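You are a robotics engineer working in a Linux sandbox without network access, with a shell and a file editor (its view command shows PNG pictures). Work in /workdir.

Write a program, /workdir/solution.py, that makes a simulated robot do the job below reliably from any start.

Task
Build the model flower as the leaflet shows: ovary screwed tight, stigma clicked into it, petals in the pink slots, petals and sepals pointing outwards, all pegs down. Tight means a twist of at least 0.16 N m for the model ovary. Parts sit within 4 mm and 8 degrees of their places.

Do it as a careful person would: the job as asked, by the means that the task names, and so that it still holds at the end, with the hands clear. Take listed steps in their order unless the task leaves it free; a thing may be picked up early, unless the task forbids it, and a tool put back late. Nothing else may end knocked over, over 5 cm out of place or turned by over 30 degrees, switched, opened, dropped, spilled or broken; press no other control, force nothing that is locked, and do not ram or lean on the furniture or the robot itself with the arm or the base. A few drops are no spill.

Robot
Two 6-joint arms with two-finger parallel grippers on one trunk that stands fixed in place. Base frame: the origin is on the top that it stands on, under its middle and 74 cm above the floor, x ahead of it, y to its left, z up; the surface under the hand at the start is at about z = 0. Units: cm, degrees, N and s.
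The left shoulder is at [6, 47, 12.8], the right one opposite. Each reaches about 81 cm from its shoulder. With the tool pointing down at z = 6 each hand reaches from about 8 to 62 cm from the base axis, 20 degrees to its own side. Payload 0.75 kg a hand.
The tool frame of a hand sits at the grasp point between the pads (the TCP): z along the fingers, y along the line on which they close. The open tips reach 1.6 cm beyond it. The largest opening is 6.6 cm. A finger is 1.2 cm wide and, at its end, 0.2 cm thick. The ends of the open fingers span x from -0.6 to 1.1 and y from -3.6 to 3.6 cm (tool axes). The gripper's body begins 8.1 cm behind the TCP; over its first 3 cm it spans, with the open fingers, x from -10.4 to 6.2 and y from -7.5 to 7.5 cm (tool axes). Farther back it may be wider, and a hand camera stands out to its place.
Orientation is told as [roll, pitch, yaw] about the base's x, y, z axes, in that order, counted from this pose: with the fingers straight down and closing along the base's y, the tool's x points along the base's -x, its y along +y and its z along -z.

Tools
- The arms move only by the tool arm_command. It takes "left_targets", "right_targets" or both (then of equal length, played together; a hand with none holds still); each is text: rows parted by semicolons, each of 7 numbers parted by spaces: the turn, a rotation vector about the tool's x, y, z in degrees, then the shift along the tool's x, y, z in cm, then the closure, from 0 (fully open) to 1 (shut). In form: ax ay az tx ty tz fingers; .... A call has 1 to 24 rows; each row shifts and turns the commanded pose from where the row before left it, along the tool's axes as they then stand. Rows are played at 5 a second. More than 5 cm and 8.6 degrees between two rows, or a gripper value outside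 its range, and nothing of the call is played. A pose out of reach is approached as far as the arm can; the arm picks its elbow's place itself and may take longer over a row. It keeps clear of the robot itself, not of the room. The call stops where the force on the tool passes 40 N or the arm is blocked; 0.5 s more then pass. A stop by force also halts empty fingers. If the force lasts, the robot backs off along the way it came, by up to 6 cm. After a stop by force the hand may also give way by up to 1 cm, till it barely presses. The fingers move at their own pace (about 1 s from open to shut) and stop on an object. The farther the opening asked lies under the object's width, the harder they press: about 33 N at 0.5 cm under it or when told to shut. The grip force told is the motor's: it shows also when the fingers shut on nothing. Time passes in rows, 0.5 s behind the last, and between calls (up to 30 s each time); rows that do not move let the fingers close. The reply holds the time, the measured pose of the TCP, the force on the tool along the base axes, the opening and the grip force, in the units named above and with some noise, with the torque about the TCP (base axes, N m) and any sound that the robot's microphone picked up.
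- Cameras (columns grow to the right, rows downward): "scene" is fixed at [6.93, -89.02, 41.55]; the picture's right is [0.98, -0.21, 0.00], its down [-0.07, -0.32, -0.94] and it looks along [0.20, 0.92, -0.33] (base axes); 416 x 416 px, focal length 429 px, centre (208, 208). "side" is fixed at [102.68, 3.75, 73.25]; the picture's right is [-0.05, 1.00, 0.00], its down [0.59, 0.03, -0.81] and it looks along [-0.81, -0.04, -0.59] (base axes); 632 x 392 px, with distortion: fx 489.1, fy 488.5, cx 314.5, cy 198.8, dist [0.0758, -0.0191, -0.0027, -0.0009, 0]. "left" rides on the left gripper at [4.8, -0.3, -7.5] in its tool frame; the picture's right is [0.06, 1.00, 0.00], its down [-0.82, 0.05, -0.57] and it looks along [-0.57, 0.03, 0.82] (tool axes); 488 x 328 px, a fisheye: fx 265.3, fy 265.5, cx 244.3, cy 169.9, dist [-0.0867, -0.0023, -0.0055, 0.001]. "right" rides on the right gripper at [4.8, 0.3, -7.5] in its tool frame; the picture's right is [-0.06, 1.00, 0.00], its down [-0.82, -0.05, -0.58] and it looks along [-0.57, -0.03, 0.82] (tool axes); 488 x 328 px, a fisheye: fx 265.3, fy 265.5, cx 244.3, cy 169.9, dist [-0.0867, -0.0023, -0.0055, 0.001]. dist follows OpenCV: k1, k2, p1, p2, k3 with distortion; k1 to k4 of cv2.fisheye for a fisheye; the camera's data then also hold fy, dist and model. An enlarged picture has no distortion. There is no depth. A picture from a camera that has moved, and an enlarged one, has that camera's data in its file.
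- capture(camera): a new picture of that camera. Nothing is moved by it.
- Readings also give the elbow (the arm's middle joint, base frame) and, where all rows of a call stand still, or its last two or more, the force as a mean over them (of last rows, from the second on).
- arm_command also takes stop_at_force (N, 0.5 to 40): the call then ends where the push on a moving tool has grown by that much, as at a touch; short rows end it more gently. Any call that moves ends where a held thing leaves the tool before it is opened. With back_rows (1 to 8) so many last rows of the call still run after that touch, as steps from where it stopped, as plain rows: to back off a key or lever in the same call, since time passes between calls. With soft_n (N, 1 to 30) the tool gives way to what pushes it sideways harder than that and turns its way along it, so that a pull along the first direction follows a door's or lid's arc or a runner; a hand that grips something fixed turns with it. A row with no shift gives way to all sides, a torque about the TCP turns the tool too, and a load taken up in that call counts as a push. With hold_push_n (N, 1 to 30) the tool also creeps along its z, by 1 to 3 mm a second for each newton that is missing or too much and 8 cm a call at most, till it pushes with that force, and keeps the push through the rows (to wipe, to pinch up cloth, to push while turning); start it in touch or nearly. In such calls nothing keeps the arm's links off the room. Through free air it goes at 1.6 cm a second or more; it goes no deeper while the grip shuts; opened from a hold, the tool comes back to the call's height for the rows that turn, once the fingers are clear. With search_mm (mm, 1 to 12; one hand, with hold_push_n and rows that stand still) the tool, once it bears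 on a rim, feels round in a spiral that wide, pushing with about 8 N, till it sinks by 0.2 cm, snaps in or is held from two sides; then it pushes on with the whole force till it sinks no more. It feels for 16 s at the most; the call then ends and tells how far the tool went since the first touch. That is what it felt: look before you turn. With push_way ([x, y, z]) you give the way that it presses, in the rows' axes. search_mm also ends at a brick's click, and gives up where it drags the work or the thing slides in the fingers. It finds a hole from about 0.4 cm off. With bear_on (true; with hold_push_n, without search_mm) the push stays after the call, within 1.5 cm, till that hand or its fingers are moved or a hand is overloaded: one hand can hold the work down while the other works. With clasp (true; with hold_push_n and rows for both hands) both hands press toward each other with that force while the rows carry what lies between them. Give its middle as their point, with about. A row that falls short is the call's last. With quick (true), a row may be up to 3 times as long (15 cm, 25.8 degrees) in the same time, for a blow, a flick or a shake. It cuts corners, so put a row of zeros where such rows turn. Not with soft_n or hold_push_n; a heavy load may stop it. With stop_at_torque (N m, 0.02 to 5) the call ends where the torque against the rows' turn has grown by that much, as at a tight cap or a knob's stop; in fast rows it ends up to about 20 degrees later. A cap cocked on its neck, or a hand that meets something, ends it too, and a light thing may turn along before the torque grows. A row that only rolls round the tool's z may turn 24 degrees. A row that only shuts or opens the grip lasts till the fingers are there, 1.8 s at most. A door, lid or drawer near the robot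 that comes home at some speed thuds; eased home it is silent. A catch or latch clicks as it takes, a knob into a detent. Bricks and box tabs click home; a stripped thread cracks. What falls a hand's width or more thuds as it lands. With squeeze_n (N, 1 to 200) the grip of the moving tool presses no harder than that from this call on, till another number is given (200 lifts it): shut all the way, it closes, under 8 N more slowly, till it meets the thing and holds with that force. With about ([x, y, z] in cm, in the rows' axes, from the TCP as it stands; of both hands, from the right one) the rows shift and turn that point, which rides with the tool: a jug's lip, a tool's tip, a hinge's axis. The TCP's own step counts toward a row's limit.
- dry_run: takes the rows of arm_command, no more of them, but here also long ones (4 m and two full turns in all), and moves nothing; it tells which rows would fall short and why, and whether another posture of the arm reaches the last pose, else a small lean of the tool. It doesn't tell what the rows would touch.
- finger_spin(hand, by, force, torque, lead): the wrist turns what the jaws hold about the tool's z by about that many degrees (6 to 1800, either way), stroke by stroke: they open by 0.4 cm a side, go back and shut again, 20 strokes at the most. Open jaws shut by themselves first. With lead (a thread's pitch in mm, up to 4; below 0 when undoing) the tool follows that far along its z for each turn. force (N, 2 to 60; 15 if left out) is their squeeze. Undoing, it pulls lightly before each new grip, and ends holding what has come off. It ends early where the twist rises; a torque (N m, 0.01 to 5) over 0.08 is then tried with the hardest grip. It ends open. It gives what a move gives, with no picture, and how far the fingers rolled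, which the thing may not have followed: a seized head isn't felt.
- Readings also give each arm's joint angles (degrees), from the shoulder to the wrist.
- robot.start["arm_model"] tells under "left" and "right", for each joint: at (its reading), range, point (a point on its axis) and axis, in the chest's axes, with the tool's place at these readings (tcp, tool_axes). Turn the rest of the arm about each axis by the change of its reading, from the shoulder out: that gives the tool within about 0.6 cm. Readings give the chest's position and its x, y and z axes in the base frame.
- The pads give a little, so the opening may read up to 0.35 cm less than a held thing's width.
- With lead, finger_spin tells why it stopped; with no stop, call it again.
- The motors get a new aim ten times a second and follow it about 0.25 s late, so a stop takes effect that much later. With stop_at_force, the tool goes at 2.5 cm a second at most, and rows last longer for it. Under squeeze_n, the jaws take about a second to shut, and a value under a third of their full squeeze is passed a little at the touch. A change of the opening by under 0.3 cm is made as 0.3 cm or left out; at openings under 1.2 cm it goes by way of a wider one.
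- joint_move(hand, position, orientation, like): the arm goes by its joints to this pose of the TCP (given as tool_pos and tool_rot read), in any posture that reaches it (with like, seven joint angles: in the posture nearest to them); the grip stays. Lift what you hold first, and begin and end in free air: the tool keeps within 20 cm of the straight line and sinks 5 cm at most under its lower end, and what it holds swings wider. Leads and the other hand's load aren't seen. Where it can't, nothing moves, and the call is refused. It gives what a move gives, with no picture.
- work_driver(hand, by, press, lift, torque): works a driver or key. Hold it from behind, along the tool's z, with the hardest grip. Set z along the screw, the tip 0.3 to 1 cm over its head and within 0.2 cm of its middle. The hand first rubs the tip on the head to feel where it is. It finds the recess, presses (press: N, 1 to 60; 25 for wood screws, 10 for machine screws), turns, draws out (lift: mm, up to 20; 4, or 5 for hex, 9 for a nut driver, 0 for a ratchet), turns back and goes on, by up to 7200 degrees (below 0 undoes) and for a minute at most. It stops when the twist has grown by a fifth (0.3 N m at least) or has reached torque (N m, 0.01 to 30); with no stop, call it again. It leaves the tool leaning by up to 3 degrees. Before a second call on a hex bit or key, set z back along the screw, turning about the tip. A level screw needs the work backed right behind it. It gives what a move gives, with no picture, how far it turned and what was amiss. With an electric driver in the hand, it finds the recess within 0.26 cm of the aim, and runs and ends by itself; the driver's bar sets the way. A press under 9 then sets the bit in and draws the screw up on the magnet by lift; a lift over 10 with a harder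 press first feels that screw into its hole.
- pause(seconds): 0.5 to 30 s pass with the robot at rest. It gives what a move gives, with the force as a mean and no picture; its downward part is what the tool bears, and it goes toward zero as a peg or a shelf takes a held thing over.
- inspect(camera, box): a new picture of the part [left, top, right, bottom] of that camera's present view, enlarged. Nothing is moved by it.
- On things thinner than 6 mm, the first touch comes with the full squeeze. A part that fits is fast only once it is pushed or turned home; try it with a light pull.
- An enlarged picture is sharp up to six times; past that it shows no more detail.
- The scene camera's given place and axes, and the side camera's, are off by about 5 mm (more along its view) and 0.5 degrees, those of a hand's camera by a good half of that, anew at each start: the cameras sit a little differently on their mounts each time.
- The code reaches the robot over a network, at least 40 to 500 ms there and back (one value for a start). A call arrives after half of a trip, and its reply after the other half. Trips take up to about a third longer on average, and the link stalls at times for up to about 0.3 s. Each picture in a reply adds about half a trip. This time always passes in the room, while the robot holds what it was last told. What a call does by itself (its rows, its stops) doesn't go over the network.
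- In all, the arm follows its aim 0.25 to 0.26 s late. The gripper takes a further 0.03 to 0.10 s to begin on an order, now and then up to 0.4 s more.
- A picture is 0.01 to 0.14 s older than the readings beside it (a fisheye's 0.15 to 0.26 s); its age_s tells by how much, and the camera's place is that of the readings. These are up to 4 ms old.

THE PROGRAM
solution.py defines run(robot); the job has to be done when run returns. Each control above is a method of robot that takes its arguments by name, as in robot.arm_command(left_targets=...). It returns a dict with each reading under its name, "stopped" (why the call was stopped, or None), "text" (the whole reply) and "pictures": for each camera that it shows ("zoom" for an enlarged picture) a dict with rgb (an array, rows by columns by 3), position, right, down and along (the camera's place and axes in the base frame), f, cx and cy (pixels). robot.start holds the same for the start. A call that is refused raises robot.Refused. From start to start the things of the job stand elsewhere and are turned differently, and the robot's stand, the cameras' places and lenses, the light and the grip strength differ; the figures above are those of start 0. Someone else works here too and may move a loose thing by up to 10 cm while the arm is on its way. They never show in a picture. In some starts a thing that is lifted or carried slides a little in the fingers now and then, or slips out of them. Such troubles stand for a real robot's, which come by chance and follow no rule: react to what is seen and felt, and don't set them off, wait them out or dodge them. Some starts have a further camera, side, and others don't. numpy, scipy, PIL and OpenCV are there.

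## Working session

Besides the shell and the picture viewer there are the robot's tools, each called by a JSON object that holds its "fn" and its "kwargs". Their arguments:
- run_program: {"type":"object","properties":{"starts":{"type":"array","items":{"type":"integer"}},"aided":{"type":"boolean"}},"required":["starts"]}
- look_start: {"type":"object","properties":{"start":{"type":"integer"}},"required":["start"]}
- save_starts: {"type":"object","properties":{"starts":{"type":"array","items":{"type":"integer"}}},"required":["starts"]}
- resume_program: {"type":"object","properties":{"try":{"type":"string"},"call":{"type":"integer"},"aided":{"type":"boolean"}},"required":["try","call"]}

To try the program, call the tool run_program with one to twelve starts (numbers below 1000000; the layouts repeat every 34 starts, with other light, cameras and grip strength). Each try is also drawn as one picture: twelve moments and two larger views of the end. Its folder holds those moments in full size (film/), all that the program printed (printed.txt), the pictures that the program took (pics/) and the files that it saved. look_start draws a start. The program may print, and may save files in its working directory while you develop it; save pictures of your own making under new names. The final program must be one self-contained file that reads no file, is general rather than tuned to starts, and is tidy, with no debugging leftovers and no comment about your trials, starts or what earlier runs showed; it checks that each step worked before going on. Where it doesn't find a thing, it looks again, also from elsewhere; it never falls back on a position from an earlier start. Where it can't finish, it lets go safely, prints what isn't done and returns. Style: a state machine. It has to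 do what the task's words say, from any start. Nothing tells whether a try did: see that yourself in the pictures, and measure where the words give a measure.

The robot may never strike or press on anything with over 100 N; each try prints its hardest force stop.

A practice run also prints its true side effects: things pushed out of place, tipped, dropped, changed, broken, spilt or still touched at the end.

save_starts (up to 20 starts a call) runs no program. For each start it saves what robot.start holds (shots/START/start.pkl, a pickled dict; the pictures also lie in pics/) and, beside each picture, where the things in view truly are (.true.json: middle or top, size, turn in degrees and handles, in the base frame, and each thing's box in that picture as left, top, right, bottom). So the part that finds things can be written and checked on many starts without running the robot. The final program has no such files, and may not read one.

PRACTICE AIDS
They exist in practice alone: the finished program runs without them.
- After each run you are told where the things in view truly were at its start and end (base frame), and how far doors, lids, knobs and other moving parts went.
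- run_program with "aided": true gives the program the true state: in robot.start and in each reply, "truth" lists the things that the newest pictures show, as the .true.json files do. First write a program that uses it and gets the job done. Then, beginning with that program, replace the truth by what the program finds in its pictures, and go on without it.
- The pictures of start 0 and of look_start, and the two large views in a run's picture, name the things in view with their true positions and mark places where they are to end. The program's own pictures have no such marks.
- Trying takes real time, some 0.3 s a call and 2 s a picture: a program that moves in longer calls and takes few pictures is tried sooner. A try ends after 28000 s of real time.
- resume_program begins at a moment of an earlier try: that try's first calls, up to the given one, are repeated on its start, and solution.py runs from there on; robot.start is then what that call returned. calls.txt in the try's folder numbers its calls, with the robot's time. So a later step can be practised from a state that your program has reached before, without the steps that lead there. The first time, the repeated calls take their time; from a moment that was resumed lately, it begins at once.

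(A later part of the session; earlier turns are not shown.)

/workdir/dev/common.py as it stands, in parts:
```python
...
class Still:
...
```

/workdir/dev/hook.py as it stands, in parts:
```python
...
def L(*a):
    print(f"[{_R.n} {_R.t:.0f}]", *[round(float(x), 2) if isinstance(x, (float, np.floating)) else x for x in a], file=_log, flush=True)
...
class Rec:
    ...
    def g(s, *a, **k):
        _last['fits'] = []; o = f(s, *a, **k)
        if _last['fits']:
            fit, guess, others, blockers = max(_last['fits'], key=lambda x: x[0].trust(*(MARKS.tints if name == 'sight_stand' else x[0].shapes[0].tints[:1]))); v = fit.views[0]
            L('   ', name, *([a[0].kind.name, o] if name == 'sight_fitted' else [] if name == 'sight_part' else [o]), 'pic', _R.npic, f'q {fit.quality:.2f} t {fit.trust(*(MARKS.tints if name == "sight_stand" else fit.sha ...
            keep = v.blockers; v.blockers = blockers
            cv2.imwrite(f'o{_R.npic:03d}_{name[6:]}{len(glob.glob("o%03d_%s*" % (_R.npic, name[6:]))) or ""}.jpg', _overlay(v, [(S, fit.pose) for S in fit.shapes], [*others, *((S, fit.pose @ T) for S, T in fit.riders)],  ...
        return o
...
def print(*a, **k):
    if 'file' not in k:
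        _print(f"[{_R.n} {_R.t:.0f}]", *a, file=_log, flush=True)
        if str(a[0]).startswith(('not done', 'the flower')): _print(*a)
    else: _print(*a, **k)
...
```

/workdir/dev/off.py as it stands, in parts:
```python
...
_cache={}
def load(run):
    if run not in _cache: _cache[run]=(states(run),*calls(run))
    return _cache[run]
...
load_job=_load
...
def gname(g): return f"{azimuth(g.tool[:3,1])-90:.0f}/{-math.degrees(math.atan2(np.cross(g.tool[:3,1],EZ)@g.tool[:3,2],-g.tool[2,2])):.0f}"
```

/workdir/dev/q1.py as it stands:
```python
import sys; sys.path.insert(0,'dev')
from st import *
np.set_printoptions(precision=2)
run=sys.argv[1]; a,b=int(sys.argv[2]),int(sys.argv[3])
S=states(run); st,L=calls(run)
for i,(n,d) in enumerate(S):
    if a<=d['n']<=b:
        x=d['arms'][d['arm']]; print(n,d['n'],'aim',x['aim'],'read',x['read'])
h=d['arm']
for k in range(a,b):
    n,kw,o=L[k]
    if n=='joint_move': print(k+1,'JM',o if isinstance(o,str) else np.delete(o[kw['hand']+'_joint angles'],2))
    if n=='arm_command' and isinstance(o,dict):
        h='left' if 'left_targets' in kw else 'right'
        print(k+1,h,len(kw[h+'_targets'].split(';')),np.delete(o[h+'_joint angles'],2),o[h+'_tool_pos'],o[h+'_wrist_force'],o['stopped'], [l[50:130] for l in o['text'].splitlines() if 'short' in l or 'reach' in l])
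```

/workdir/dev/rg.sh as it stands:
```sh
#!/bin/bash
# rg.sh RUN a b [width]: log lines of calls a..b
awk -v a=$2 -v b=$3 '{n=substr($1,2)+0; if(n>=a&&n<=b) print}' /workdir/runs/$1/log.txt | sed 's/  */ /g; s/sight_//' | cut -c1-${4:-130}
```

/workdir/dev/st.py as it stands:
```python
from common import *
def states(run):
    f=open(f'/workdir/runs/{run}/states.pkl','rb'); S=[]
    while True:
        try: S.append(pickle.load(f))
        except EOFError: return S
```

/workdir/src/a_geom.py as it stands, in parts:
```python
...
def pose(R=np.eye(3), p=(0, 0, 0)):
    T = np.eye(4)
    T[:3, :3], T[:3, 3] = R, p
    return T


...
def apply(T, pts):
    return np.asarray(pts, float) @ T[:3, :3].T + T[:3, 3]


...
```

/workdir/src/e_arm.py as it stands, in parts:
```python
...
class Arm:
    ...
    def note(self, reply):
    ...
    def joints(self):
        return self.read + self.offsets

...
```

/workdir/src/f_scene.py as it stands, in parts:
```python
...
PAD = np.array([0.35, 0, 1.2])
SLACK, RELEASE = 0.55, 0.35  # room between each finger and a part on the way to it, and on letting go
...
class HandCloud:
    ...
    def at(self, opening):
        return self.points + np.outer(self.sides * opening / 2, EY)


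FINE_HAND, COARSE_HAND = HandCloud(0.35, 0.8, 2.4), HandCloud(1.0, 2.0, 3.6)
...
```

```bash
cd /workdir; dev/rg.sh 040_start185 347 450 170; python3 dev/q1.py 040_start185 350 380 | cut -c1-200
```

```text
[347 493] stand True pic 88 q 0.89 t 0.89 seen 0.42 n1 [ 0. -0.03 -0.04 0. -0.08 -0.06]
[347 493] fitted petal True pic 88 q 0.87 t 0.87 seen 0.52 n1 [-0.11 0.02 0.26 -0.34 2.48 0.16]
[347 493] CHOOSE
[347 493] FETCH stigma [ 9.7 -29.2 0.8] [1. 0. 0.] right 0/50 2.48 
[350 500] part pic 89 q 0.95 t 0.89 seen 1.00 n1 [-0.19 0.03 0.02 0.19 0.3 0.58]
[352 503] trim 0 True [-0.11 -0.16 0.02 -0.25 0.02 0.32] -> [-0.11 -0.16 0.02 -0.25 0.02 0.32]
[353 504] trim 0 True [-0.02 0.01 0.03 -0.29 0.05 0.19] -> [-0.02 0.01 0.03 -0.29 0.05 0.19]
[355 507] opening 1.62
[355 507] CARRY
[356 507] held True pic 90 q 1.00 t 1.00 seen 0.74 n1 [-0.03 0. -0.02 0.28 0.04 0.32]
[356 507] INSERT
[357 509] SOUND heard: thud
[357 509] STOPPED stopped in row 6 (right hand): the held thing left the tool; the commanded pose is now the measured one
[357 509] interrupted: Stopped('stopped in row 6 (right hand): the held thing left the tool; the commanded pose is now the measured one')
[357 509] 
[357 509] RECOVER
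[359 512] CARRY
[359 512] LOST
[359 512] lost a stigma
[360 512] SURVEY
[371 525] missing {} boards 2 leaflet True
[371 525] CHOOSE
[371 525] FETCH stigma [ 6.6 -21.2 0.9] [1. 0. 0.] right 0/50 5.83 
[373 531] part pic 96 q 0.80 t 0.80 seen 1.00 n10 [-0.22 -0.07 0.09 -0.67 1.31 -1.04]
[375 534] trim 0 True [-0.09 0.06 0.01 -0.02 0.28 0.11] -> [-0.09 0.06 0.01 -0.02 0.28 0.11]
[376 536] STOPPED stopped in row 6 (right hand): the force on the tool passed its limit at 47 N (the readings are from after the stop); the commanded pose is now the meas
[376 536] interrupted: Stopped('stopped in row 6 (right hand): the force on the tool passed its limit at 47 N (the readings are from after the stop); the commanded pose i
[376 536] 
[376 536] opening 2.89
[376 536] RECOVER
[379 539] CHOOSE
[379 539] FETCH stigma [ 6.7 -21.3 0.9] [1. 0. 0.] right 0/105 8.4 RELAY
[381 545] part pic 97 q 0.96 t 0.96 seen 0.95 n1 [-0.07 0.02 0.01 0.44 -0.14 3.44]
[383 548] trim 0 True [ 0.09 0. 0.04 0. -0.1 -0.26] -> [ 0.09 0. 0.04 0. -0.1 -0.26]
[384 549] trim 0 True [-0.08 -0.03 0.06 -0. 0.09 -0.36] -> [-0.08 -0.03 0.06 -0. 0.09 -0.36]
[386 552] opening 1.62
[386 552] CARRY
[387 552] held True pic 98 q 0.98 t 0.97 seen 0.80 n1 [-0. 0.01 0. -0.37 -0.53 -0.73]
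[387 552] LAY_DOWN
[391 560] trim 2 False [ 0.11 0.03 -0.47 -0.07 -0.14 -0.13] -> [-0. 0.02 -0.19 -0.47 -1.26 -0.26]
[393 563] CHOOSE
[393 563] FETCH stigma [11.6 9.6 1.1] [ 1. -0. -0.1] left 0/50 2.7 
[396 569] part pic 99 q 0.85 t 0.85 seen 1.00 n10 [-0.63 0.35 -0.17 -0.14 4.74 3.67]
[398 573] trim 0 True [ 0.14 -0.15 -0.05 0.11 0.2 0. ] -> [ 0.14 -0.15 -0.05 0.11 0.2 0. ]
[399 574] trim 0 True [ 0.03 -0.05 -0.03 -0.22 0.08 0.14] -> [ 0.03 -0.05 -0.03 -0.22 0.08 0.14]
[401 577] opening 1.62
[401 577] CARRY
[402 577] held True pic 100 q 1.00 t 1.00 seen 0.74 n1 [-0.08 0.02 -0.08 0.24 -0.12 0.39]
[402 577] INSERT
[404 581] held True pic 101 q 0.93 t 0.83 seen 0.70 n1 [0.01 0.01 0.01 0. 0.06 0.05]
[404 581] stand True pic 101 q 0.78 t 0.78 seen 0.13 n1 [ 0.12 0.08 0.09 -0.06 0.11 -0.76]
[404 581] ALIGN
[406 583] held True pic 102 q 0.93 t 0.83 seen 0.73 n1 [ 0. -0. -0.01 -0.05 -0.04 0.03]
[406 583] stand True pic 102 q 0.82 t 0.82 seen 0.14 n1 [-0.01 0.02 0. -0.02 0.25 0.16]
[412 588] trim 6 True [ 0.18 -0.09 -0.02 -0.38 -0.69 0.59] -> [ 0.02 0.05 0.09 -0.93 -0.33 1.38]
[412 588] SEAT
[415 592] stigma seated 0.28
[417 594] VERIFY
[418 594] stand True pic 103 q 0.89 t 0.89 seen 0.28 n1 [ 0.06 0.01 -0.1 0.14 -0.06 -0.14]
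[418 594] fitted stigma False pic 103 q 0.89 t 0.74 seen 0.99 n1 [-0.05 -0.03 0.44 0.28 -0.65 1.69]
[418 594] INSPECT
[422 602] stand True pic 104 q 0.86 t 0.86 seen 0.46 n1 [-0. -0.01 0.1 0.06 0.01 0.21]
[424 604] stand True pic 105 q 0.89 t 0.89 seen 0.49 n1 [-0.01 -0.03 0. 0.16 0.05 0.1 ]
[426 607] stand True pic 106 q 0.95 t 0.95 seen 0.42 n1 [-0.03 -0.02 0. -0.05 -0.49 -0.1 ]
[428 611] stand True pic 107 q 0.86 t 0.86 seen 0.48 n1 [ 0.02 0.02 -0.05 -0.08 0.12 -0.06]
[430 613] stand True pic 108 q 0.85 t 0.85 seen 0.41 n1 [ 0.1 -0.02 0.04 0.36 0.08 -0.14]
[430 613] fitted ovary True pic 108 q 0.94 t 0.94 seen 0.84 n1 [-0.02 -0.04 0.13 0. -0.11 0.07]
[430 613] fitted sepal True pic 108 q 0.94 t 0.94 seen 0.85 n1 [ 0.12 -0.01 0.05 0.14 1.81 -0. ]
[430 613] fitted sepal True pic 108 q 0.91 t 0.91 seen 0.85 n1 [ 0.1 -0.01 -0. -0.08 1.33 0.18]
[430 613] fitted sepal True pic 108 q 0.94 t 0.94 seen 0.82 n1 [ 0.1 0.03 0.06 0.82 3.12 -0.24]
[430 613] fitted sepal True pic 108 q 0.95 t 0.95 seen 0.83 n1 [ 0.1 -0.02 0.03 -0.52 2.87 0.26]
[430 613] fitted sepal True pic 108 q 0.93 t 0.93 seen 0.77 n1 [ 0.09 0.02 0.09 1.18 2.15 -0.4 ]
[430 613] fitted petal True pic 108 q 0.89 t 0.89 seen 0.61 n1 [ 0.05 -0.08 0.03 -1.36 2.28 0.09]
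[430 613] fitted petal True pic 108 q 0.80 t 0.80 seen 0.66 n1 [ 0.04 -0.02 0.14 0.78 2.82 -0.03]
[430 613] fitted petal True pic 108 q 0.89 t 0.89 seen 0.58 n1 [ 0.02 0. 0.06 -0.91 3.62 -0.29]
[430 613] fitted petal True pic 108 q 0.89 t 0.89 seen 0.64 n1 [ 0.03 0.03 0.06 1.28 2.13 -0.09]
[430 613] fitted petal True pic 108 q 0.89 t 0.89 seen 0.65 n1 [ 0. 0.07 0.14 -0.36 4.02 -0.24]
[430 613] fitted stigma True pic 108 q 0.90 t 0.77 seen 0.97 n1 [-0.03 -0.06 0.25 0.22 -0.16 -1.4 ]
[430 613] fitted Counter({'sepal': 5, 'petal': 5, 'ovary': 1, 'stigma': 1}) loose [('stamen', array([ 42.4, -37.3, 4.8])), ('stamen', array([ 43.2, -22.2, 4.8])), ('stame
[430 613] CHOOSE
[430 613] PRESS
[432 616] stand True pic 109 q 0.84 t 0.84 seen 0.42 n1 [-0.04 0.04 0.01 0.13 0.14 0.11]
[432 616] fitted stigma False pic 109 q 0.94 t 0.88 seen 0.92 n1 [-0.11 -0.02 0.4 -0.06 -0.68 -1.78]
[434 618] INSPECT
[436 622] stand True pic 110 q 0.83 t 0.83 seen 0.47 n1 [ 0. 0.07 -0.12 -0.04 0.02 0.12]
[438 624] stand True pic 111 q 0.86 t 0.86 seen 0.49 n1 [-0.06 -0.04 0.08 0.08 -0.1 0.11]
[440 626] stand True pic 112 q 0.97 t 0.97 seen 0.42 n1 [-0.03 -0.05 0.04 -0.25 -0.44 -0.05]
[442 630] stand True pic 113 q 0.87 t 0.87 seen 0.49 n1 [ 0. 0. -0.09 -0.11 0.23 -0.2 ]
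[444 633] stand True pic 114 q 0.87 t 0.87 seen 0.41 n1 [ 0.12 0.01 0.06 0.22 0.1 -0.04]
[444 633] fitted ovary True pic 114 q 0.93 t 0.93 seen 0.85 n1 [-0.03 -0.04 0.15 -0.12 0.11 -1.02]
[444 633] fitted sepal True pic 114 q 0.95 t 0.95 seen 0.83 n1 [ 0.1 -0.02 0.07 -0.23 2.07 0.07]
[444 633] fitted sepal True pic 114 q 0.92 t 0.92 seen 0.84 n1 [ 0.1 -0.01 -0.01 0.51 0.99 0.28]
[444 633] fitted sepal True pic 114 q 0.94 t 0.94 seen 0.84 n1 [ 0.12 0.02 0.09 0.54 2.93 -0.23]
[444 633] fitted sepal True pic 114 q 0.94 t 0.94 seen 0.81 n1 [ 0.12 -0.03 0.04 -0.34 2.49 0.29]
[444 633] fitted sepal True pic 114 q 0.93 t 0.93 seen 0.76 n1 [ 0.1 0.03 0.07 1.24 2.16 -0.46]
[444 633] fitted petal True pic 114 q 0.89 t 0.89 seen 0.61 n1 [ 0.05 -0.08 0.03 -1.34 2.3 0.1 ]
[444 633] fitted petal True pic 114 q 0.82 t 0.82 seen 0.67 n1 [ 0.04 -0.02 0.15 0.48 3.01 0.04]
[444 633] fitted petal True pic 114 q 0.91 t 0.91 seen 0.58 n1 [ 0.02 0.02 0.07 -0.36 3.62 -0.24]
[444 633] fitted petal True pic 114 q 0.90 t 0.90 seen 0.63 n1 [ 0.03 0.02 0.06 1.23 2.24 -0.11]
[444 633] fitted petal True pic 114 q 0.88 t 0.88 seen 0.64 n1 [ 0.01 0.06 0.14 -0.29 4.05 -0.25]
[444 633] fitted stigma True pic 114 q 0.87 t 0.69 seen 0.97 n1 [-0.01 -0.04 0.27 0.07 -0.1 -2.13]
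[444 633] fitted Counter({'sepal': 5, 'petal': 5, 'ovary': 1, 'stigma': 1}) loose [('stamen', array([ 42.4, -37.3, 4.8])), ('stamen', array([ 43.2, -22.2, 4.8])), ('stame
[444 633] CHOOSE
[444 633] PRESS
[446 635] stand True pic 115 q 0.86 t 0.86 seen 0.41 n1 [ 0.01 -0.02 0.02 0.06 0.05 0.03]
[446 635] fitted stigma False pic 115 q 0.95 t 0.90 seen 0.92 n1 [-0.13 -0.02 0.41 -0.04 -0.62 -2.2 ]
[448 638] INSPECT
[450 641] stand True pic 116 q 0.82 t 0.82 seen 0.47 n1 [-0.1 0.05 -0.06 0.11 -0.06 0.18]
carry 355 aim [ 91.66   7.91 123.59  -7.98  83.22 165.96] read [ 91.64   9.01 124.39  -8.07  83.04 166.03]
insert 356 aim [ 91.66   7.91 123.59  -7.98  83.22 165.96] read [ 91.64   9.01 124.39  -8.07  83.04 166.03]
recover 357 aim [ 82.25  -6.15 101.85   1.98 100.81 151.18] read [ 82.29  -5.74 102.36   2.01 100.67 151.24]
carry 359 aim [ 82.11 -14.49 101.69   1.96 100.9  151.06] read [ 82.18 -14.2  102.23   1.85 100.78 151.14]
lost 359 aim [ 82.11 -14.49 101.69   1.96 100.9  151.06] read [ 82.18 -14.2  102.23   1.85 100.78 151.14]
survey 360 aim [ 82.11 -14.49 101.69   1.96 100.9  151.06] read [ 82.18 -14.2  102.23   1.85 100.78 151.14]
choose 371 aim [  51.01   18.85   57.54   -4.27   88.81 -156.66] read [  51.02   19.61   58.08   -4.36   89.24 -156.09]
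fetch 371 aim [  51.01   18.85   57.54   -4.27   88.81 -156.66] read [  51.02   19.61   58.08   -4.36   89.24 -156.09]
recover 376 aim [  49.79   -8.3   157.91   70.48   44.2  -115.53] read [  49.79   -8.21  158.37   70.42   44.28 -115.4 ]
choose 379 aim [  45.92  -24.08  157.55   62.69   48.5  -109.42] read [  45.89  -23.89  157.99   62.6    48.53 -109.64]
fetch 379 aim [  45.92  -24.08  157.55   62.69   48.5  -109.42] read [  45.89  -23.89  157.99   62.6    48.53 -109.64]
351 right 1 [ 93.2  12.6 116.6  -7.   87.5 166.7] [7.08, -23.18, 5.92] [0.3, 0.6, 1.7] None []
352 right 5 [ 92.2  12.9 122.3  -7.7  81.4 167. ] [7.82, -25.09, 3.52] [0.1, -0.1, 1.9] None []
353 right 5 [ 91.8  13.4 126.   -8.2  77.2 167.5] [8.13, -26.42, 1.92] [-0.1, 0.2, 1.8] None []
354 right 1 [ 91.7  13.4 126.   -8.2  77.2 167.5] [8.17, -26.44, 1.92] [-1.1, 1.6, 2.3] None []
355 right 6 [ 91.7   9.  124.4  -8.1  83.  166. ] [8.17, -26.27, 4.95] [-0.2, -0.1, -3.1] None []
357 right 15 [ 82.3  -5.7 102.4   2.  100.6 151.2] [8.89, -20.35, 20.72] [-1.4, -1.4, -2.6] stopped in row 6 (right hand): the held thing left the tool; the commanded pose is now the measured one []
358 right 6 [ 82.2 -14.2 102.3   2.  100.6 151.1] [8.77, -21.78, 24.65] [0.4, 3.0, 0.7] None []
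359 JM [ 82.2 -14.2 102.3   1.9 100.7 151.1]
360 right 1 [ 82.2 -14.2 102.3   1.9 100.7 151.1] [8.8, -21.8, 24.64] [-0.1, -1.0, -0.3] None []
361 right 10 [ 64.7 -10.8  97.3  11.9 105.7  39.6] [13.48, -21.87, 26.15] [-1.5, -2.7, -2.7] None []
362 right 1 [ 64.7 -10.8  97.2  12.  105.5  39.5] [13.53, -21.79, 26.15] [-1.2, 0.0, -0.5] None []
364 right 6 [ 70.7  -8.2  94.4   3.7 108.9   4.5] [13.54, -21.71, 26.09] [0.1, -1.7, -1.3] None []
366 right 9 [ 24.1 -12.2  98.7 -12.5  96.3 -83.5] [33.69, -39.31, 25.7] [2.9, 1.8, 1.2] None []
368 right 7 [  11.8  -31.9  121.7   -8.9   80.1 -133.9] [28.81, -45.34, 22.11] [2.3, 1.3, 2.2] None []
370 right 9 [  51.    19.5   58.2   -4.4   89.1 -156.1] [38.3, -9.47, 26.05] [-3.7, -5.8, -3.5] None []
372 right 11 [  39.   -17.8  156.1   55.3   56.8 -106.5] [10.26, -25.84, 6.31] [-0.1, 0.9, 2.0] None []
374 right 1 [  39.   -17.8  156.2   55.3   56.4 -106.4] [10.36, -25.83, 6.23] [0.8, -0.2, 0.5] None []
375 right 5 [  46.9  -12.   157.6   63.5   47.5 -109.4] [9.17, -24.31, 3.82] [1.0, 0.2, 2.2] None []
376 right 6 [  49.9   -8.2  158.3   70.4   44.2 -115.3] [8.6, -23.54, 2.58] [0.3, -2.3, 3.9] stopped in row 6 (right hand): the force on the tool passed its limit at 47 N (the readings are from after 
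377 right 1 [  49.8   -8.8  158.4   69.6   44.6 -114.8] [8.51, -23.66, 2.73] [0.2, 1.2, -1.7] None []
378 right 8 [  46.   -23.8  158.    62.7   48.5 -109.4] [10.01, -23.71, 7.61] [0.3, 1.3, -2.9] None []
379 JM [  46.   -23.8  158.    62.6   48.4 -109.7]
380 right 19 [ 92.1  -1.2 124.7  -3.6  72.4 161.2] [6.25, -22.12, 7.17] [-0.8, 0.1, 1.4] None []
```

```bash
cd /workdir; dev/rg.sh 040_start174 65 125 150 | cut -c1-150;  dev/rg.sh 040_start174 362 385 150; ls runs/040_start185/o1[01]*
```

```text
[65 117] CHOOSE
[65 117] FETCH ovary [15.6 16.1 1.8] [1. 0. 0.] left 0/50 1.86 
[67 119] part pic 26 q 0.98 t 0.98 seen 1.00 n1 [-0.05 -0.17 0.03 -0.53 -2.86 1.04]
[69 122] trim 0 True [-0.16 0.03 0.1 -0.19 -0.25 -0.26] -> [-0.16 0.03 0.1 -0.19 -0.25 -0.26]
[70 124] trim 0 True [ 0.11 -0.02 0.02 -0.09 -0.21 -0.28] -> [ 0.11 -0.02 0.02 -0.09 -0.21 -0.28]
[72 126] opening 3.46
[72 126] CARRY
[73 126] held True pic 27 q 0.96 t 0.96 seen 1.00 n1 [ 0. 0.01 0.03 -0.03 0.37 -0.04]
[73 126] INSERT
[75 132] held True pic 28 q 0.90 t 0.90 seen 0.97 n1 [ 0.01 0.01 0.02 0.02 -0.01 -0.02]
[75 132] stand True pic 28 q 0.98 t 0.98 seen 0.56 n1 [ 0.08 0.04 -0.09 -0.13 0.2 -0.17]
[75 132] ALIGN
[77 133] held True pic 29 q 0.94 t 0.94 seen 0.99 n1 [ 0.01 -0.01 -0.02 0. -0.02 -0.03]
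[77 133] stand True pic 29 q 0.96 t 0.92 seen 0.57 n1 [ 0.02 0.01 0.01 -0.09 0.15 -0.02]
[81 137] trim 4 True [-0.01 0.07 -0.58 0.23 0.04 0. ] -> [ 0.02 0.07 -0.1 -0.38 -0.06 0.22]
[81 137] SEAT
[84 141] ovary seated 0.38
[86 144] VERIFY
[87 144] stand True pic 30 q 0.98 t 0.98 seen 0.78 n1 [-0. 0. 0.02 0.04 0.02 -0.05]
[87 144] fitted ovary True pic 30 q 0.98 t 0.98 seen 1.00 n1 [-0.04 0.01 0.43 -0.17 -0.19 0.45]
[87 144] CHOOSE
[87 144] SCREW
[89 146] stand True pic 31 q 0.98 t 0.98 seen 0.82 n1 [ 0. 0. -0.01 0.07 -0.05 0.09]
[89 146] fitted ovary True pic 31 q 0.99 t 0.99 seen 1.00 n1 [-0.02 0. 0.41 -0.31 -0.04 0.82]
[92 154] trim 1 True [ 0.03 -0.17 0.28 -0.51 -0.01 0.09] -> [ 0.02 -0.01 0.03 -0.01 0.03 0.09]
[94 165] SCREW
[96 167] stand True pic 32 q 0.91 t 0.78 seen 0.77 n1 [-0.08 -0.01 -0.01 -0.51 -0.71 -0.02]
[96 167] fitted ovary True pic 32 q 0.95 t 0.95 seen 1.00 n1 [-0.02 -0.02 0.3 -0.67 -0.04 0.76]
[100 175] trim 3 True [ 0.16 -0.08 0.23 -0.53 -0.34 0. ] -> [-0.01 0.03 -0.16 0.2 0.38 -0.01]
[102 186] SCREW
[104 188] stand True pic 33 q 0.93 t 0.85 seen 0.81 n1 [-0.01 0.03 0.05 -0.05 -0.2 -0. ]
[104 188] fitted ovary True pic 33 q 0.97 t 0.97 seen 1.00 n1 [-0.01 -0.02 0.2 0.05 0.45 -2.28]
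[107 196] trim 2 True [ 0.13 -0.05 0.12 -0.34 -0.28 -0. ] -> [-0.03 -0.09 0.13 -0.38 0.23 0.01]
[109 206] SCREW
[111 208] stand True pic 34 q 0.95 t 0.88 seen 0.79 n1 [ 0.01 -0. -0.03 -0.06 -0.06 0.04]
[111 208] fitted ovary True pic 34 q 0.99 t 0.99 seen 1.00 n1 [-0.01 -0.03 0.1 0.09 0.58 -2.47]
[114 215] trim 2 True [-0.05 -0.01 -0.43 0.06 0.15 0.03] -> [-0.02 0.06 -0.03 0.02 -0.07 0.1 ]
[116 220] STOPPED stopped in row 7 (left hand): the torque grew by the amount asked; the commanded pose is now the measured one
[116 220] TIGHTEN
[118 221] stand True pic 35 q 0.96 t 0.92 seen 0.81 n8 [ 0.13 0.19 0.01 0.19 0.57 -9.11]
[118 221] fitted ovary True pic 35 q 0.95 t 0.95 seen 1.00 n1 [-0.02 -0. 0.03 -0.06 0.61 1.6 ]
[121 226] trim 1 True [ 0.03 0.25 0.32 0.31 -0.01 -0.06] -> [-0.06 0.02 0.18 -0.28 0.25 -0.12]
[123 228] twist 0.22 [0.09 0.11 0.07 0.09]
[124 230] twist 0.31 [0.09 0.11 0.07 0.09]
[125 231] twist 0.28 [0.09 0.11 0.07 0.09]
[362 542] stand True pic 90 q 0.87 t 0.87 seen 0.48 n1 [0.07 0.02 0.04 0.07 0.03 0.01]
[362 542] fitted stigma True pic 90 q 0.91 t 0.76 seen 1.00 n1 [ 0.03 -0.05 0.29 0.84 -0.4 -0.96]
[362 542] CHOOSE
[362 542] PRESS
[364 543] stand True pic 91 q 0.86 t 0.86 seen 0.47 n1 [-0.02 -0.02 -0.01 0.03 0.04 0.03]
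[364 543] fitted stigma True pic 91 q 0.85 t 0.62 seen 1.00 n1 [-0. -0.06 0.3 0.67 -0.13 1.87]
[368 550] trim 2 True [ 0.19 0.21 0.27 0.29 -0.25 0.16] -> [ 0.02 0.01 -0.06 -0.5 0.36 0.14]
[370 552] push 0.7 [ 0.03 -0.09 7.52] 1.12
[371 553] push -0.1 [ 0.03 -0.1 7.54] 1.12
[372 554] push 0.1 [ 0.02 -0.11 7.54] 1.12
[373 555] push 0.6 [-0.03 -0.15 7.5 ] 1.12
[374 556] push 2.3 [-0.02 -0.14 7.49] 1.12
[375 557] push 5.6 [-0.02 -0.14 7.48] 1.12
[376 558] push 15.3 [ 0. -0.11 7.46] 1.12
[377 559] push 11.8 [-0.01 -0.1 7.45] 1.12
[378 560] SOUND heard: snap
[378 560] push 17.1 [ 0.03 -0.09 7.37] 1.12
[381 564] CHOOSE
[381 564] FETCH stamen [ 41.5 -19.9 4.8] [ 0. -0. 1.] right 0/10 0.41 
[383 568] part pic 92 q 1.00 t 1.00 seen 0.95 n1 [-0.26 -0.11 -0.14 1.04 0.14 2.11]
[385 571] trim 0 True [ 0.11 0.08 -0.14 0.35 -0.12 0.26] -> [ 0.11 0.08 -0.14 0.35 -0.12 0.26]
runs/040_start185/o100_held.jpg
runs/040_start185/o101_held.jpg
runs/040_start185/o101_stand.jpg
runs/040_start185/o102_held.jpg
runs/040_start185/o102_stand.jpg
runs/040_start185/o103_fitted.jpg
runs/040_start185/o103_stand.jpg
runs/040_start185/o104_stand.jpg
runs/040_start185/o105_stand.jpg
runs/040_start185/o106_stand.jpg
runs/040_start185/o107_stand.jpg
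runs/040_start185/o108_fitted.jpg
runs/040_start185/o108_fitted1.jpg
runs/040_start185/o108_fitted10.jpg
runs/040_start185/o108_fitted11.jpg
runs/040_start185/o108_fitted2.jpg
runs/040_start185/o108_fitted3.jpg
runs/040_start185/o108_fitted4.jpg
runs/040_start185/o108_fitted5.jpg
runs/040_start185/o108_fitted6.jpg
runs/040_start185/o108_fitted7.jpg
runs/040_start185/o108_fitted8.jpg
runs/040_start185/o108_fitted9.jpg
runs/040_start185/o108_stand.jpg
runs/040_start185/o109_fitted.jpg
runs/040_start185/o109_stand.jpg
runs/040_start185/o110_stand.jpg
runs/040_start185/o111_stand.jpg
runs/040_start185/o112_stand.jpg
runs/040_start185/o113_stand.jpg
runs/040_start185/o114_fitted.jpg
runs/040_start185/o114_fitted1.jpg
runs/040_start185/o114_fitted10.jpg
runs/040_start185/o114_fitted11.jpg
runs/040_start185/o114_fitted2.jpg
runs/040_start185/o114_fitted3.jpg
runs/040_start185/o114_fitted4.jpg
runs/040_start185/o114_fitted5.jpg
runs/040_start185/o114_fitted6.jpg
runs/040_start185/o114_fitted7.jpg
runs/040_start185/o114_fitted8.jpg
runs/040_start185/o114_fitted9.jpg
runs/040_start185/o114_stand.jpg
runs/040_start185/o115_fitted.jpg
runs/040_start185/o115_stand.jpg
runs/040_start185/o116_stand.jpg
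runs/040_start185/o117_stand.jpg
runs/040_start185/o118_stand.jpg
runs/040_start185/o119_stand.jpg
```

```bash
cd /workdir; echo "== slips"; for f in runs/0[234]*_start*/log.txt; do awk -v f=$(basename $(dirname $f)) '/FETCH/{last=$0} /lost a/{print f, substr(last,1,100)}' $f; done | sed 's/  */ /g'; echo "== picks by kind"; cat runs/0{27,30,37,39,40}_start*/log.txt | grep FETCH | sed 's/\[ */[/g; s/  */ /g' | awk '{z=$7; gsub(/\]/,"",z); k=$4; if(k=="stigma"||k=="stamen") k=k (z<1.6?"_lying":"_up"); c[k]++} END{for(k in c) print k,c[k]}'; cat dev/off.py
```

```text
== slips
026_start36 [380 540] FETCH stigma [ 10.1 -34.5 0.8] [1. 0. 0.] right 0/50 4.6 
026_start36 [420 598] FETCH stigma [ 8.7 -20.5 1. ] [ 1. 0. -0.] right 0/50 2.3 
027_start68 [524 969] FETCH stamen [ 41.8 -31.8 4.8] [-0. 0. 1.] right 0/10 1.54 
030_start119 [54 101] FETCH ovary [43.2 17.5 3.6] [ 1. -0. -0.1] left 0/75 7.13 RELAY
037_start1019 [343 552] FETCH stigma [ 13.8 -32.1 0.8] [1. 0. 0.] right 0/105 10.68 RELAY
039_start137 [51 90] FETCH ovary [46.4 18.6 1.7] [ 0.9 -0. -0.4] left 0/105 7.24 RELAY
039_start155 [379 575] FETCH stigma [ 8.9 -24.2 0.8] [1. 0. 0.] right 0/50 4.54 
040_start185 [347 493] FETCH stigma [ 9.7 -29.2 0.8] [1. 0. 0.] right 0/50 2.48 
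040_start193 [247 382] FETCH petal [27.6 19.4 2.8] [-0.1 0. 1. ] left 0/30 2.29 
040_start193 [327 482] FETCH petal [44.6 27.1 1.4] [-0.3 0. 1. ] left 0/30 2.45 
== picks by kind
stamen_lying 7
stamen_up 291
stigma_lying 36
petal 344
stigma_up 42
ovary 123
sepal 318
"""offline job: off.job(run, state-call) and views of given pictures with the arm at that reading"""
import sys; sys.path.insert(0,'/workdir/dev')
from st import *
import st as _st
_src=open('/workdir/dev/hook.py').read(); exec(_src[_src.index('REGAIN ='):_src.index('def STOP')])
exec(_src[_src.index('EXPOSE = {}'):_src.index('class Rec')])
_cache={}
def load(run):
    if run not in _cache: _cache[run]=(states(run),*calls(run))
    return _cache[run]
def job_at(run,n,name=None):
    S,st,L=load(run); name,d=[s for s in S if s[1]['n']<=n and (name is None or s[0]==name)][-1]
    return _load(Still(st),d)
def view_at(job,run,pic):
    S,st,L=load(run); k=0; last=None
    for i,(n,kw,o) in enumerate(L):
        if n in('capture','inspect'):
            k+=1
            if k==pic:
                for a in job.arms: a.note(last)
                a=job.arms[HANDS.index(kw['camera'])]; job.arm=a; p=list(o['pictures'].values())[0]
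                return a.view(p if n=='inspect' else straightened(p))
        elif isinstance(o,dict) and 'left_tool_pos' in o: last=o
def call_of(run,pic):
    S,st,L=load(run); return [i+1 for i,c in enumerate(L) if c[0] in('capture','inspect')][pic-1]
load_job=_load
class Tape:
    class Refused(Exception): pass
    def __init__(s,st,L,n): s.start=st; s.L=L; s.n=n; s.pic=sum(c[0] in('capture','inspect') for c in L[:n])
    def __getattr__(s,name):
        def call(**kw):
            c=s.L[s.n]
            if c[0]!=name: raise EOFError
            s.n+=1; s.pic+=name in('capture','inspect'); return c[2]
        return call
def taped(run,n,name=None):
    S,st,L=load(run); name,d=[s for s in S if s[1]['n']<=n and (name is None or s[0]==name)][-1]
    j=_load(Tape(st,L,d['n']),d)
    for a in j.arms: a.reply=next(c[2] for c in L[:d['n']][::-1] if isinstance(c[2],dict) and 'left_tool_pos' in c[2] and c[0] not in('capture','inspect'))
    return j
def gname(g): return f"{azimuth(g.tool[:3,1])-90:.0f}/{-math.degrees(math.atan2(np.cross(g.tool[:3,1],EZ)@g.tool[:3,2],-g.tool[2,2])):.0f}"
```

```bash
cd /workdir/dev; cat > t67.py <<'E'
from off import *
import glob,os,re
np.set_printoptions(precision=2,suppress=True,linewidth=170)
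rows=[]
for run in sorted(sum([glob.glob(f'/workdir/runs/{r}_start*') for r in sys.argv[1:]],[])):
    run=os.path.basename(run); S,st,L=load(run)
    for (name,d),(nxt,e) in zip(S,S[1:]):
        if name!='fetch' or nxt not in('carry','recover'): continue
        j=load_job(Still(st),e); p=j.plan; arm=p.pick.arm; g=p.pick.grasp
        planned=apply(p.pick.tool,FINE_HAND.at(g.width+2*SLACK))[:,2].min()
        if planned>0.75: continue
        h=arm.hand; best=None
        for k in range(d['n'],e['n']):
            n,kw,o=L[k]
            if n=='arm_command' and isinstance(o,dict) and h+'_targets' in kw and o[h+'_gripper_width']>g.width+.5:
                arm.note(o); z=apply(arm.tool,FINE_HAND.at(arm.opening))[:,2].min()
                if best is None or z<best[0]+.03 and (z<best[0]-.03 or o[h+'_wrist_force'][2]>best[1]): best=(z,o[h+'_wrist_force'][2],arm.joints[2],bool(o['stopped']))
        settledtool=p.part.pose@g.tool
        sunk=apply(p.pick.tool,PAD)[2]-apply(p.part.pose,apply(g.tool,PAD))[2]
        rows.append((planned,f"{run[4:]:10} {p.part.kind.name:7}{h[0]} {gname(g):8} planned {planned:5.2f} sunk {sunk:5.2f} reached {best[0]:5.2f} F {best[1]:5.1f} elbow {best[2]:.0f} {'STOP' if best[3] else ''}"))
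    _cache.clear() if '_cache' in dir() else __import__('off')._cache.clear()
for r in sorted(rows): print(r[1])
E
python3 t67.py 037 039 040 | head -75
```

```text
start175   sepal  r 90/40    planned -0.29 sunk -0.20 reached  0.06 F  13.1 elbow 128 
start138   stigma r 0/50     planned -0.28 sunk -0.20 reached  0.04 F  25.2 elbow 143 
start155   stigma r 0/50     planned -0.27 sunk -0.20 reached  0.00 F  29.3 elbow 147 
start2062  sepal  r 90/40    planned -0.25 sunk -0.20 reached  0.05 F  17.8 elbow 129 
start138   sepal  r -90/-60  planned -0.21 sunk -0.15 reached -0.03 F   7.9 elbow 77 
start185   stigma r 0/50     planned -0.21 sunk -0.15 reached  0.11 F   3.9 elbow 159 STOP
start136   stigma r 0/105    planned -0.18 sunk -0.15 reached  0.04 F  23.5 elbow 145 
start164   sepal  r -90/50   planned -0.17 sunk -0.15 reached  0.12 F   5.7 elbow 88 
start142   sepal  r 90/50    planned -0.12 sunk -0.05 reached  0.10 F  18.7 elbow 141 
start137   sepal  r -90/50   planned -0.09 sunk -0.10 reached  0.09 F   9.0 elbow 97 
start142   sepal  l -90/50   planned -0.08 sunk -0.10 reached  0.08 F  12.0 elbow 148 
start142   sepal  r 90/-120  planned -0.06 sunk  0.00 reached  0.13 F  20.3 elbow 147 
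start1019  stamen l 0/50     planned  0.00 sunk -0.05 reached  0.13 F   1.2 elbow 68 
start128   sepal  l -90/50   planned  0.03 sunk -0.00 reached  0.22 F   3.6 elbow 45 
start155   stigma r 0/50     planned  0.07 sunk -0.20 reached  0.11 F   1.4 elbow 127 
start139   sepal  r 90/40    planned  0.10 sunk  0.00 reached  0.29 F   8.5 elbow 130 
start185   stigma l 0/50     planned  0.11 sunk -0.20 reached  0.13 F   1.3 elbow 127 
start161   stamen l 0/50     planned  0.11 sunk  0.00 reached  0.24 F   1.7 elbow 72 
start201   stigma r 0/50     planned  0.12 sunk -0.15 reached  0.13 F   2.2 elbow 127 
start2071  stigma r 0/50     planned  0.12 sunk -0.15 reached  0.01 F   4.4 elbow 127 
start188   stigma r 0/50     planned  0.13 sunk -0.15 reached  0.05 F   0.7 elbow 122 
start2049  stigma r 0/50     planned  0.13 sunk -0.15 reached  0.13 F   0.8 elbow 124 
start2071  ovary  l 0/-90    planned  0.14 sunk  0.00 reached  0.08 F   2.3 elbow 100 
start185   stigma r 0/50     planned  0.14 sunk -0.15 reached  0.11 F   1.8 elbow 126 
start201   ovary  l 0/-90    planned  0.15 sunk -0.00 reached  0.16 F   1.3 elbow 100 
start136   stigma l 0/50     planned  0.15 sunk -0.15 reached  0.17 F   1.1 elbow 109 
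start139   stamen l 0/50     planned  0.15 sunk  0.00 reached  0.24 F  -0.2 elbow 44 
start152   stigma r 0/50     planned  0.16 sunk -0.15 reached  0.09 F   0.9 elbow 133 
start1019  stigma r 0/50     planned  0.19 sunk -0.10 reached  0.15 F   1.3 elbow 125 
start160   stigma r 0/50     planned  0.20 sunk -0.10 reached  0.20 F   1.3 elbow 120 
start1019  stigma r 0/105    planned  0.20 sunk -0.15 reached  0.25 F   1.3 elbow 144 
start201   stigma r 0/-105   planned  0.24 sunk -0.05 reached  0.39 F  13.5 elbow 149 
start2071  stigma r 0/-105   planned  0.24 sunk -0.10 reached  0.44 F  23.8 elbow 148 
start128   sepal  r -90/90   planned  0.30 sunk  0.00 reached  0.32 F   2.1 elbow 142 
start185   stigma r 0/-105   planned  0.31 sunk -0.05 reached  0.25 F   1.8 elbow 132 
start2049  stigma r 0/105    planned  0.33 sunk -0.05 reached  0.24 F  -0.4 elbow 144 
start155   stigma r 0/90     planned  0.34 sunk -0.15 reached  0.31 F   1.6 elbow 143 
start160   stigma r 0/90     planned  0.39 sunk -0.10 reached  0.36 F   2.5 elbow 149 
start164   ovary  l 0/50     planned  0.40 sunk -0.20 reached  0.33 F   0.2 elbow 85 
start155   ovary  l 0/50     planned  0.47 sunk -0.15 reached  0.39 F  -1.2 elbow 120 
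start128   ovary  l 0/75     planned  0.65 sunk -0.05 reached  0.64 F  -1.0 elbow 62 
```

```bash
cd /workdir; for f in runs/0{37,39,40}_start*/log.txt; do echo "$(basename $(dirname $f) | cut -c5-) $(grep ' twist ' $f | awk '{printf "%s ", $4}') | $(grep ' twist ' $f | tail -1 | cut -d'[' -f3) | stand turn $(grep -A1 TIGHTEN $f | grep sight_stand | sed 's/.*\[//; s/\]//' | awk '{printf "%s ", $6}') | push $(grep ' push ' $f | wc -l) $(grep ' push ' $f | tail -1 | cut -d' ' -f4-7 | cut -c1-24)"; done
```

```text
start1019 0.24 0.24 0.28 0.26  | 0.09 0.08 0.11 0.07] | stand turn 0.08  | push 10 [-1.9, 1.2, 23.7] [
start128 0.21 0.25 0.28 0.26  | 0.09 0.07 0.08 0.13] | stand turn 0.06  | push 9 [-2.4, -6.1, 17.5] [0.11
start129 0.16 0.27 0.25 0.28 0.28  | 0.09 0.11 0.1  0.07] | stand turn -0.89  | push 9 [-0.8, -1.4, 15.1] [-0.2
start131 0.15 0.13 0.19 0.17 0.21 0.29 0.28 0.28  | 0.09 0.08 0.09 0.08] | stand turn -0.19  | push 11 [-0.4, -2.1, 22.3] [0.04
start132 0.1 0.25 0.25 0.27 0.29  | 0.09 0.08 0.07 0.12] | stand turn 0.07  | push 6 [1.1, 3.1, 17.5] [-0.02
start134 0.17 0.21 0.22 0.25 0.26  | 0.09 0.11 0.11 0.07] | stand turn -0.07  | push 11 [-0.2, 2.6, 21.9] [-0.06
start149 0.19 0.19 0.23 0.29 0.29 0.38  | 0.09 0.12 0.07 0.08] | stand turn 0.06  | push 0 
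start2027 0.07 0.27 0.28 0.29 0.28  | 0.09 0.08 0.11 0.1 ] | stand turn -0.06  | push 9 [-0.7, -1.4, 14.5] [-0.0
start2049 0.19 0.21 0.22 0.24 0.3  | 0.09 0.11 0.07 0.09] | stand turn -0.12  | push 8 [2.4, 1.3, 18.0] [-0.
start2057 0.16 0.21 0.22 0.23 0.27  | 0.09 0.12 0.1  0.12] | stand turn -0.03  | push 9 [-2.2, -3.6, 18.4] [0.04
start2062 0.22 0.26 0.29 0.4  | 0.09 0.14 0.09 0.07] | stand turn 0.11  | push 10 [-0.5, 1.5, 17.7] [-0.
start2071 0.23 0.22 0.24 0.27  | 0.09 0.11 0.07 0.08] | stand turn 0.08  | push 10 [-2.7, -3.7, 23.5] [0.09
start136 0.14 0.13 0.14 0.17 0.21 0.2 0.24 0.29  | 0.09 0.05 0.07 0.06] | stand turn -0.01  | push 9 [3.9, 4.0, 21.3] [0.02
start137 0.31 0.25 0.36  | 0.09 0.12 0.1  0.11] | stand turn -0.18  | push 8 [1.1, 0.2, 22.3] [-0.12
start138 0.28 0.24 0.27 0.41  | 0.09 0.11 0.06 0.1 ] | stand turn 0.01  | push 6 [-1.4, -5.7, 9.2] [-0.02
start139 0.15 0.21 0.24 0.21 0.23  | 0.09 0.07 0.04 0.09] | stand turn -0.07  | push 11 [0.4, -0.4, 16.3] [-0.08
start142 0.1 0.17 0.21 0.24 0.28 0.26  | 0.09 0.12 0.11 0.09] | stand turn 0.05  | push 12 [2.8, 5.1, 21.3] [-0.09
start147 0.25 0.26 0.27 0.28  | 0.09 0.09 0.09 0.08] | stand turn 0.06  | push 0 
start149 0.29 0.24 0.24 0.38  | 0.09 0.12 0.12 0.09] | stand turn 0.21  | push 7 [-2.1, -4.9, 13.8] [-0.0
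start152 0.19 0.17 0.1 0.14 0.21 0.2 0.2 0.25 0.31 0.26  | 0.09 0.06 0.09 0.12] | stand turn -0.01  | push 11 [1.2, -2.2, 18.1] [-0.04
start155 0.14 0.19 0.26 0.22 0.26 0.26  | 0.09 0.09 0.07 0.13] | stand turn 0.03  | push 13 [-3.0, 6.6, 22.5] [
start160 0.19 0.24 0.24 0.14 0.27 0.43  | 0.09 0.12 0.08 0.1 ] | stand turn 0.06  | push 9 [-3.8, -6.2, 19.6] [0.02
start161 0.18 0.18 0.23 0.25 0.32 0.3  | 0.09 0.09 0.12 0.09] | stand turn 0.14  | push 8 [-1.0, 2.4, 15.4] [-0.11
start164 0.22 0.28 0.31 0.36  | 0.09 0.11 0.09 0.11] | stand turn 0.05  | push 11 [-0.5, 2.0, 22.5] [
start174 0.22 0.31 0.28 0.22  | 0.09 0.11 0.07 0.09] | stand turn -9.11  | push 9 17.1 [ 0.03 -0.09
start175 0.2 0.22 0.24 0.25 0.31  | 0.09 0.07 0.09 0.1 ] | stand turn -0.02  | push 8 18.1 [-0.08 -0.07 
start177 0.23 0.22 0.27 0.26  | 0.09 0.06 0.07 0.09] | stand turn -0.04  | push 13 23.9 [-0.17 -0.23 
start178 0.11 0.26 0.21 0.27 0.22  | 0.09 0.11 0.07 0.08] | stand turn -0.13  | push 12 19.6 [-0.03 -0.1 
start180 0.18 0.15 0.21 0.2 0.26 0.29  | 0.09 0.08 0.06 0.11] | stand turn 0.03  | push 5 13.0 [-0.01  0.07
start182 -0.03 0.12 0.16 0.17 0.24 0.26 0.26 0.25  | 0.09 0.09 0.08 0.06] | stand turn 0.17  | push 8 14.1 [-0.01 -0.06 
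start184 0.18 0.24 0.25 0.24 0.36  | 0.09 0.1  0.11 0.11] | stand turn -0.12  | push 9 17.6 [-0.2  -0.29
start185 0.27 0.3 0.23 0.34  | 0.09 0.09 0.1  0.12] | stand turn -0.01  | push 0 
start188 0.11 0.18 0.15 0.05 0.16 0.26 0.27 0.36  | 0.09 0.08 0.13 0.09] | stand turn 0.06  | push 9 17.0 [0.07 0. 
start190 0.15 0.13 0.25 0.26 0.28 0.32  | 0.09 0.07 0.08 0.09] | stand turn -0.26  | push 12 18.4 [-0.16 -0.33 
start193 0.19 0.19 0.22 0.23 0.25 0.24  | 0.09 0.1  0.09 0.1 ] | stand turn -0.02  | push 8 24.0 [0.04 0.08 6.92]
start201 0.2 0.26 0.22 0.27  | 0.09 0.06 0.08 0.1 ] | stand turn -0.02  | push 7 21.4 [0.04 0.06 7.2
```

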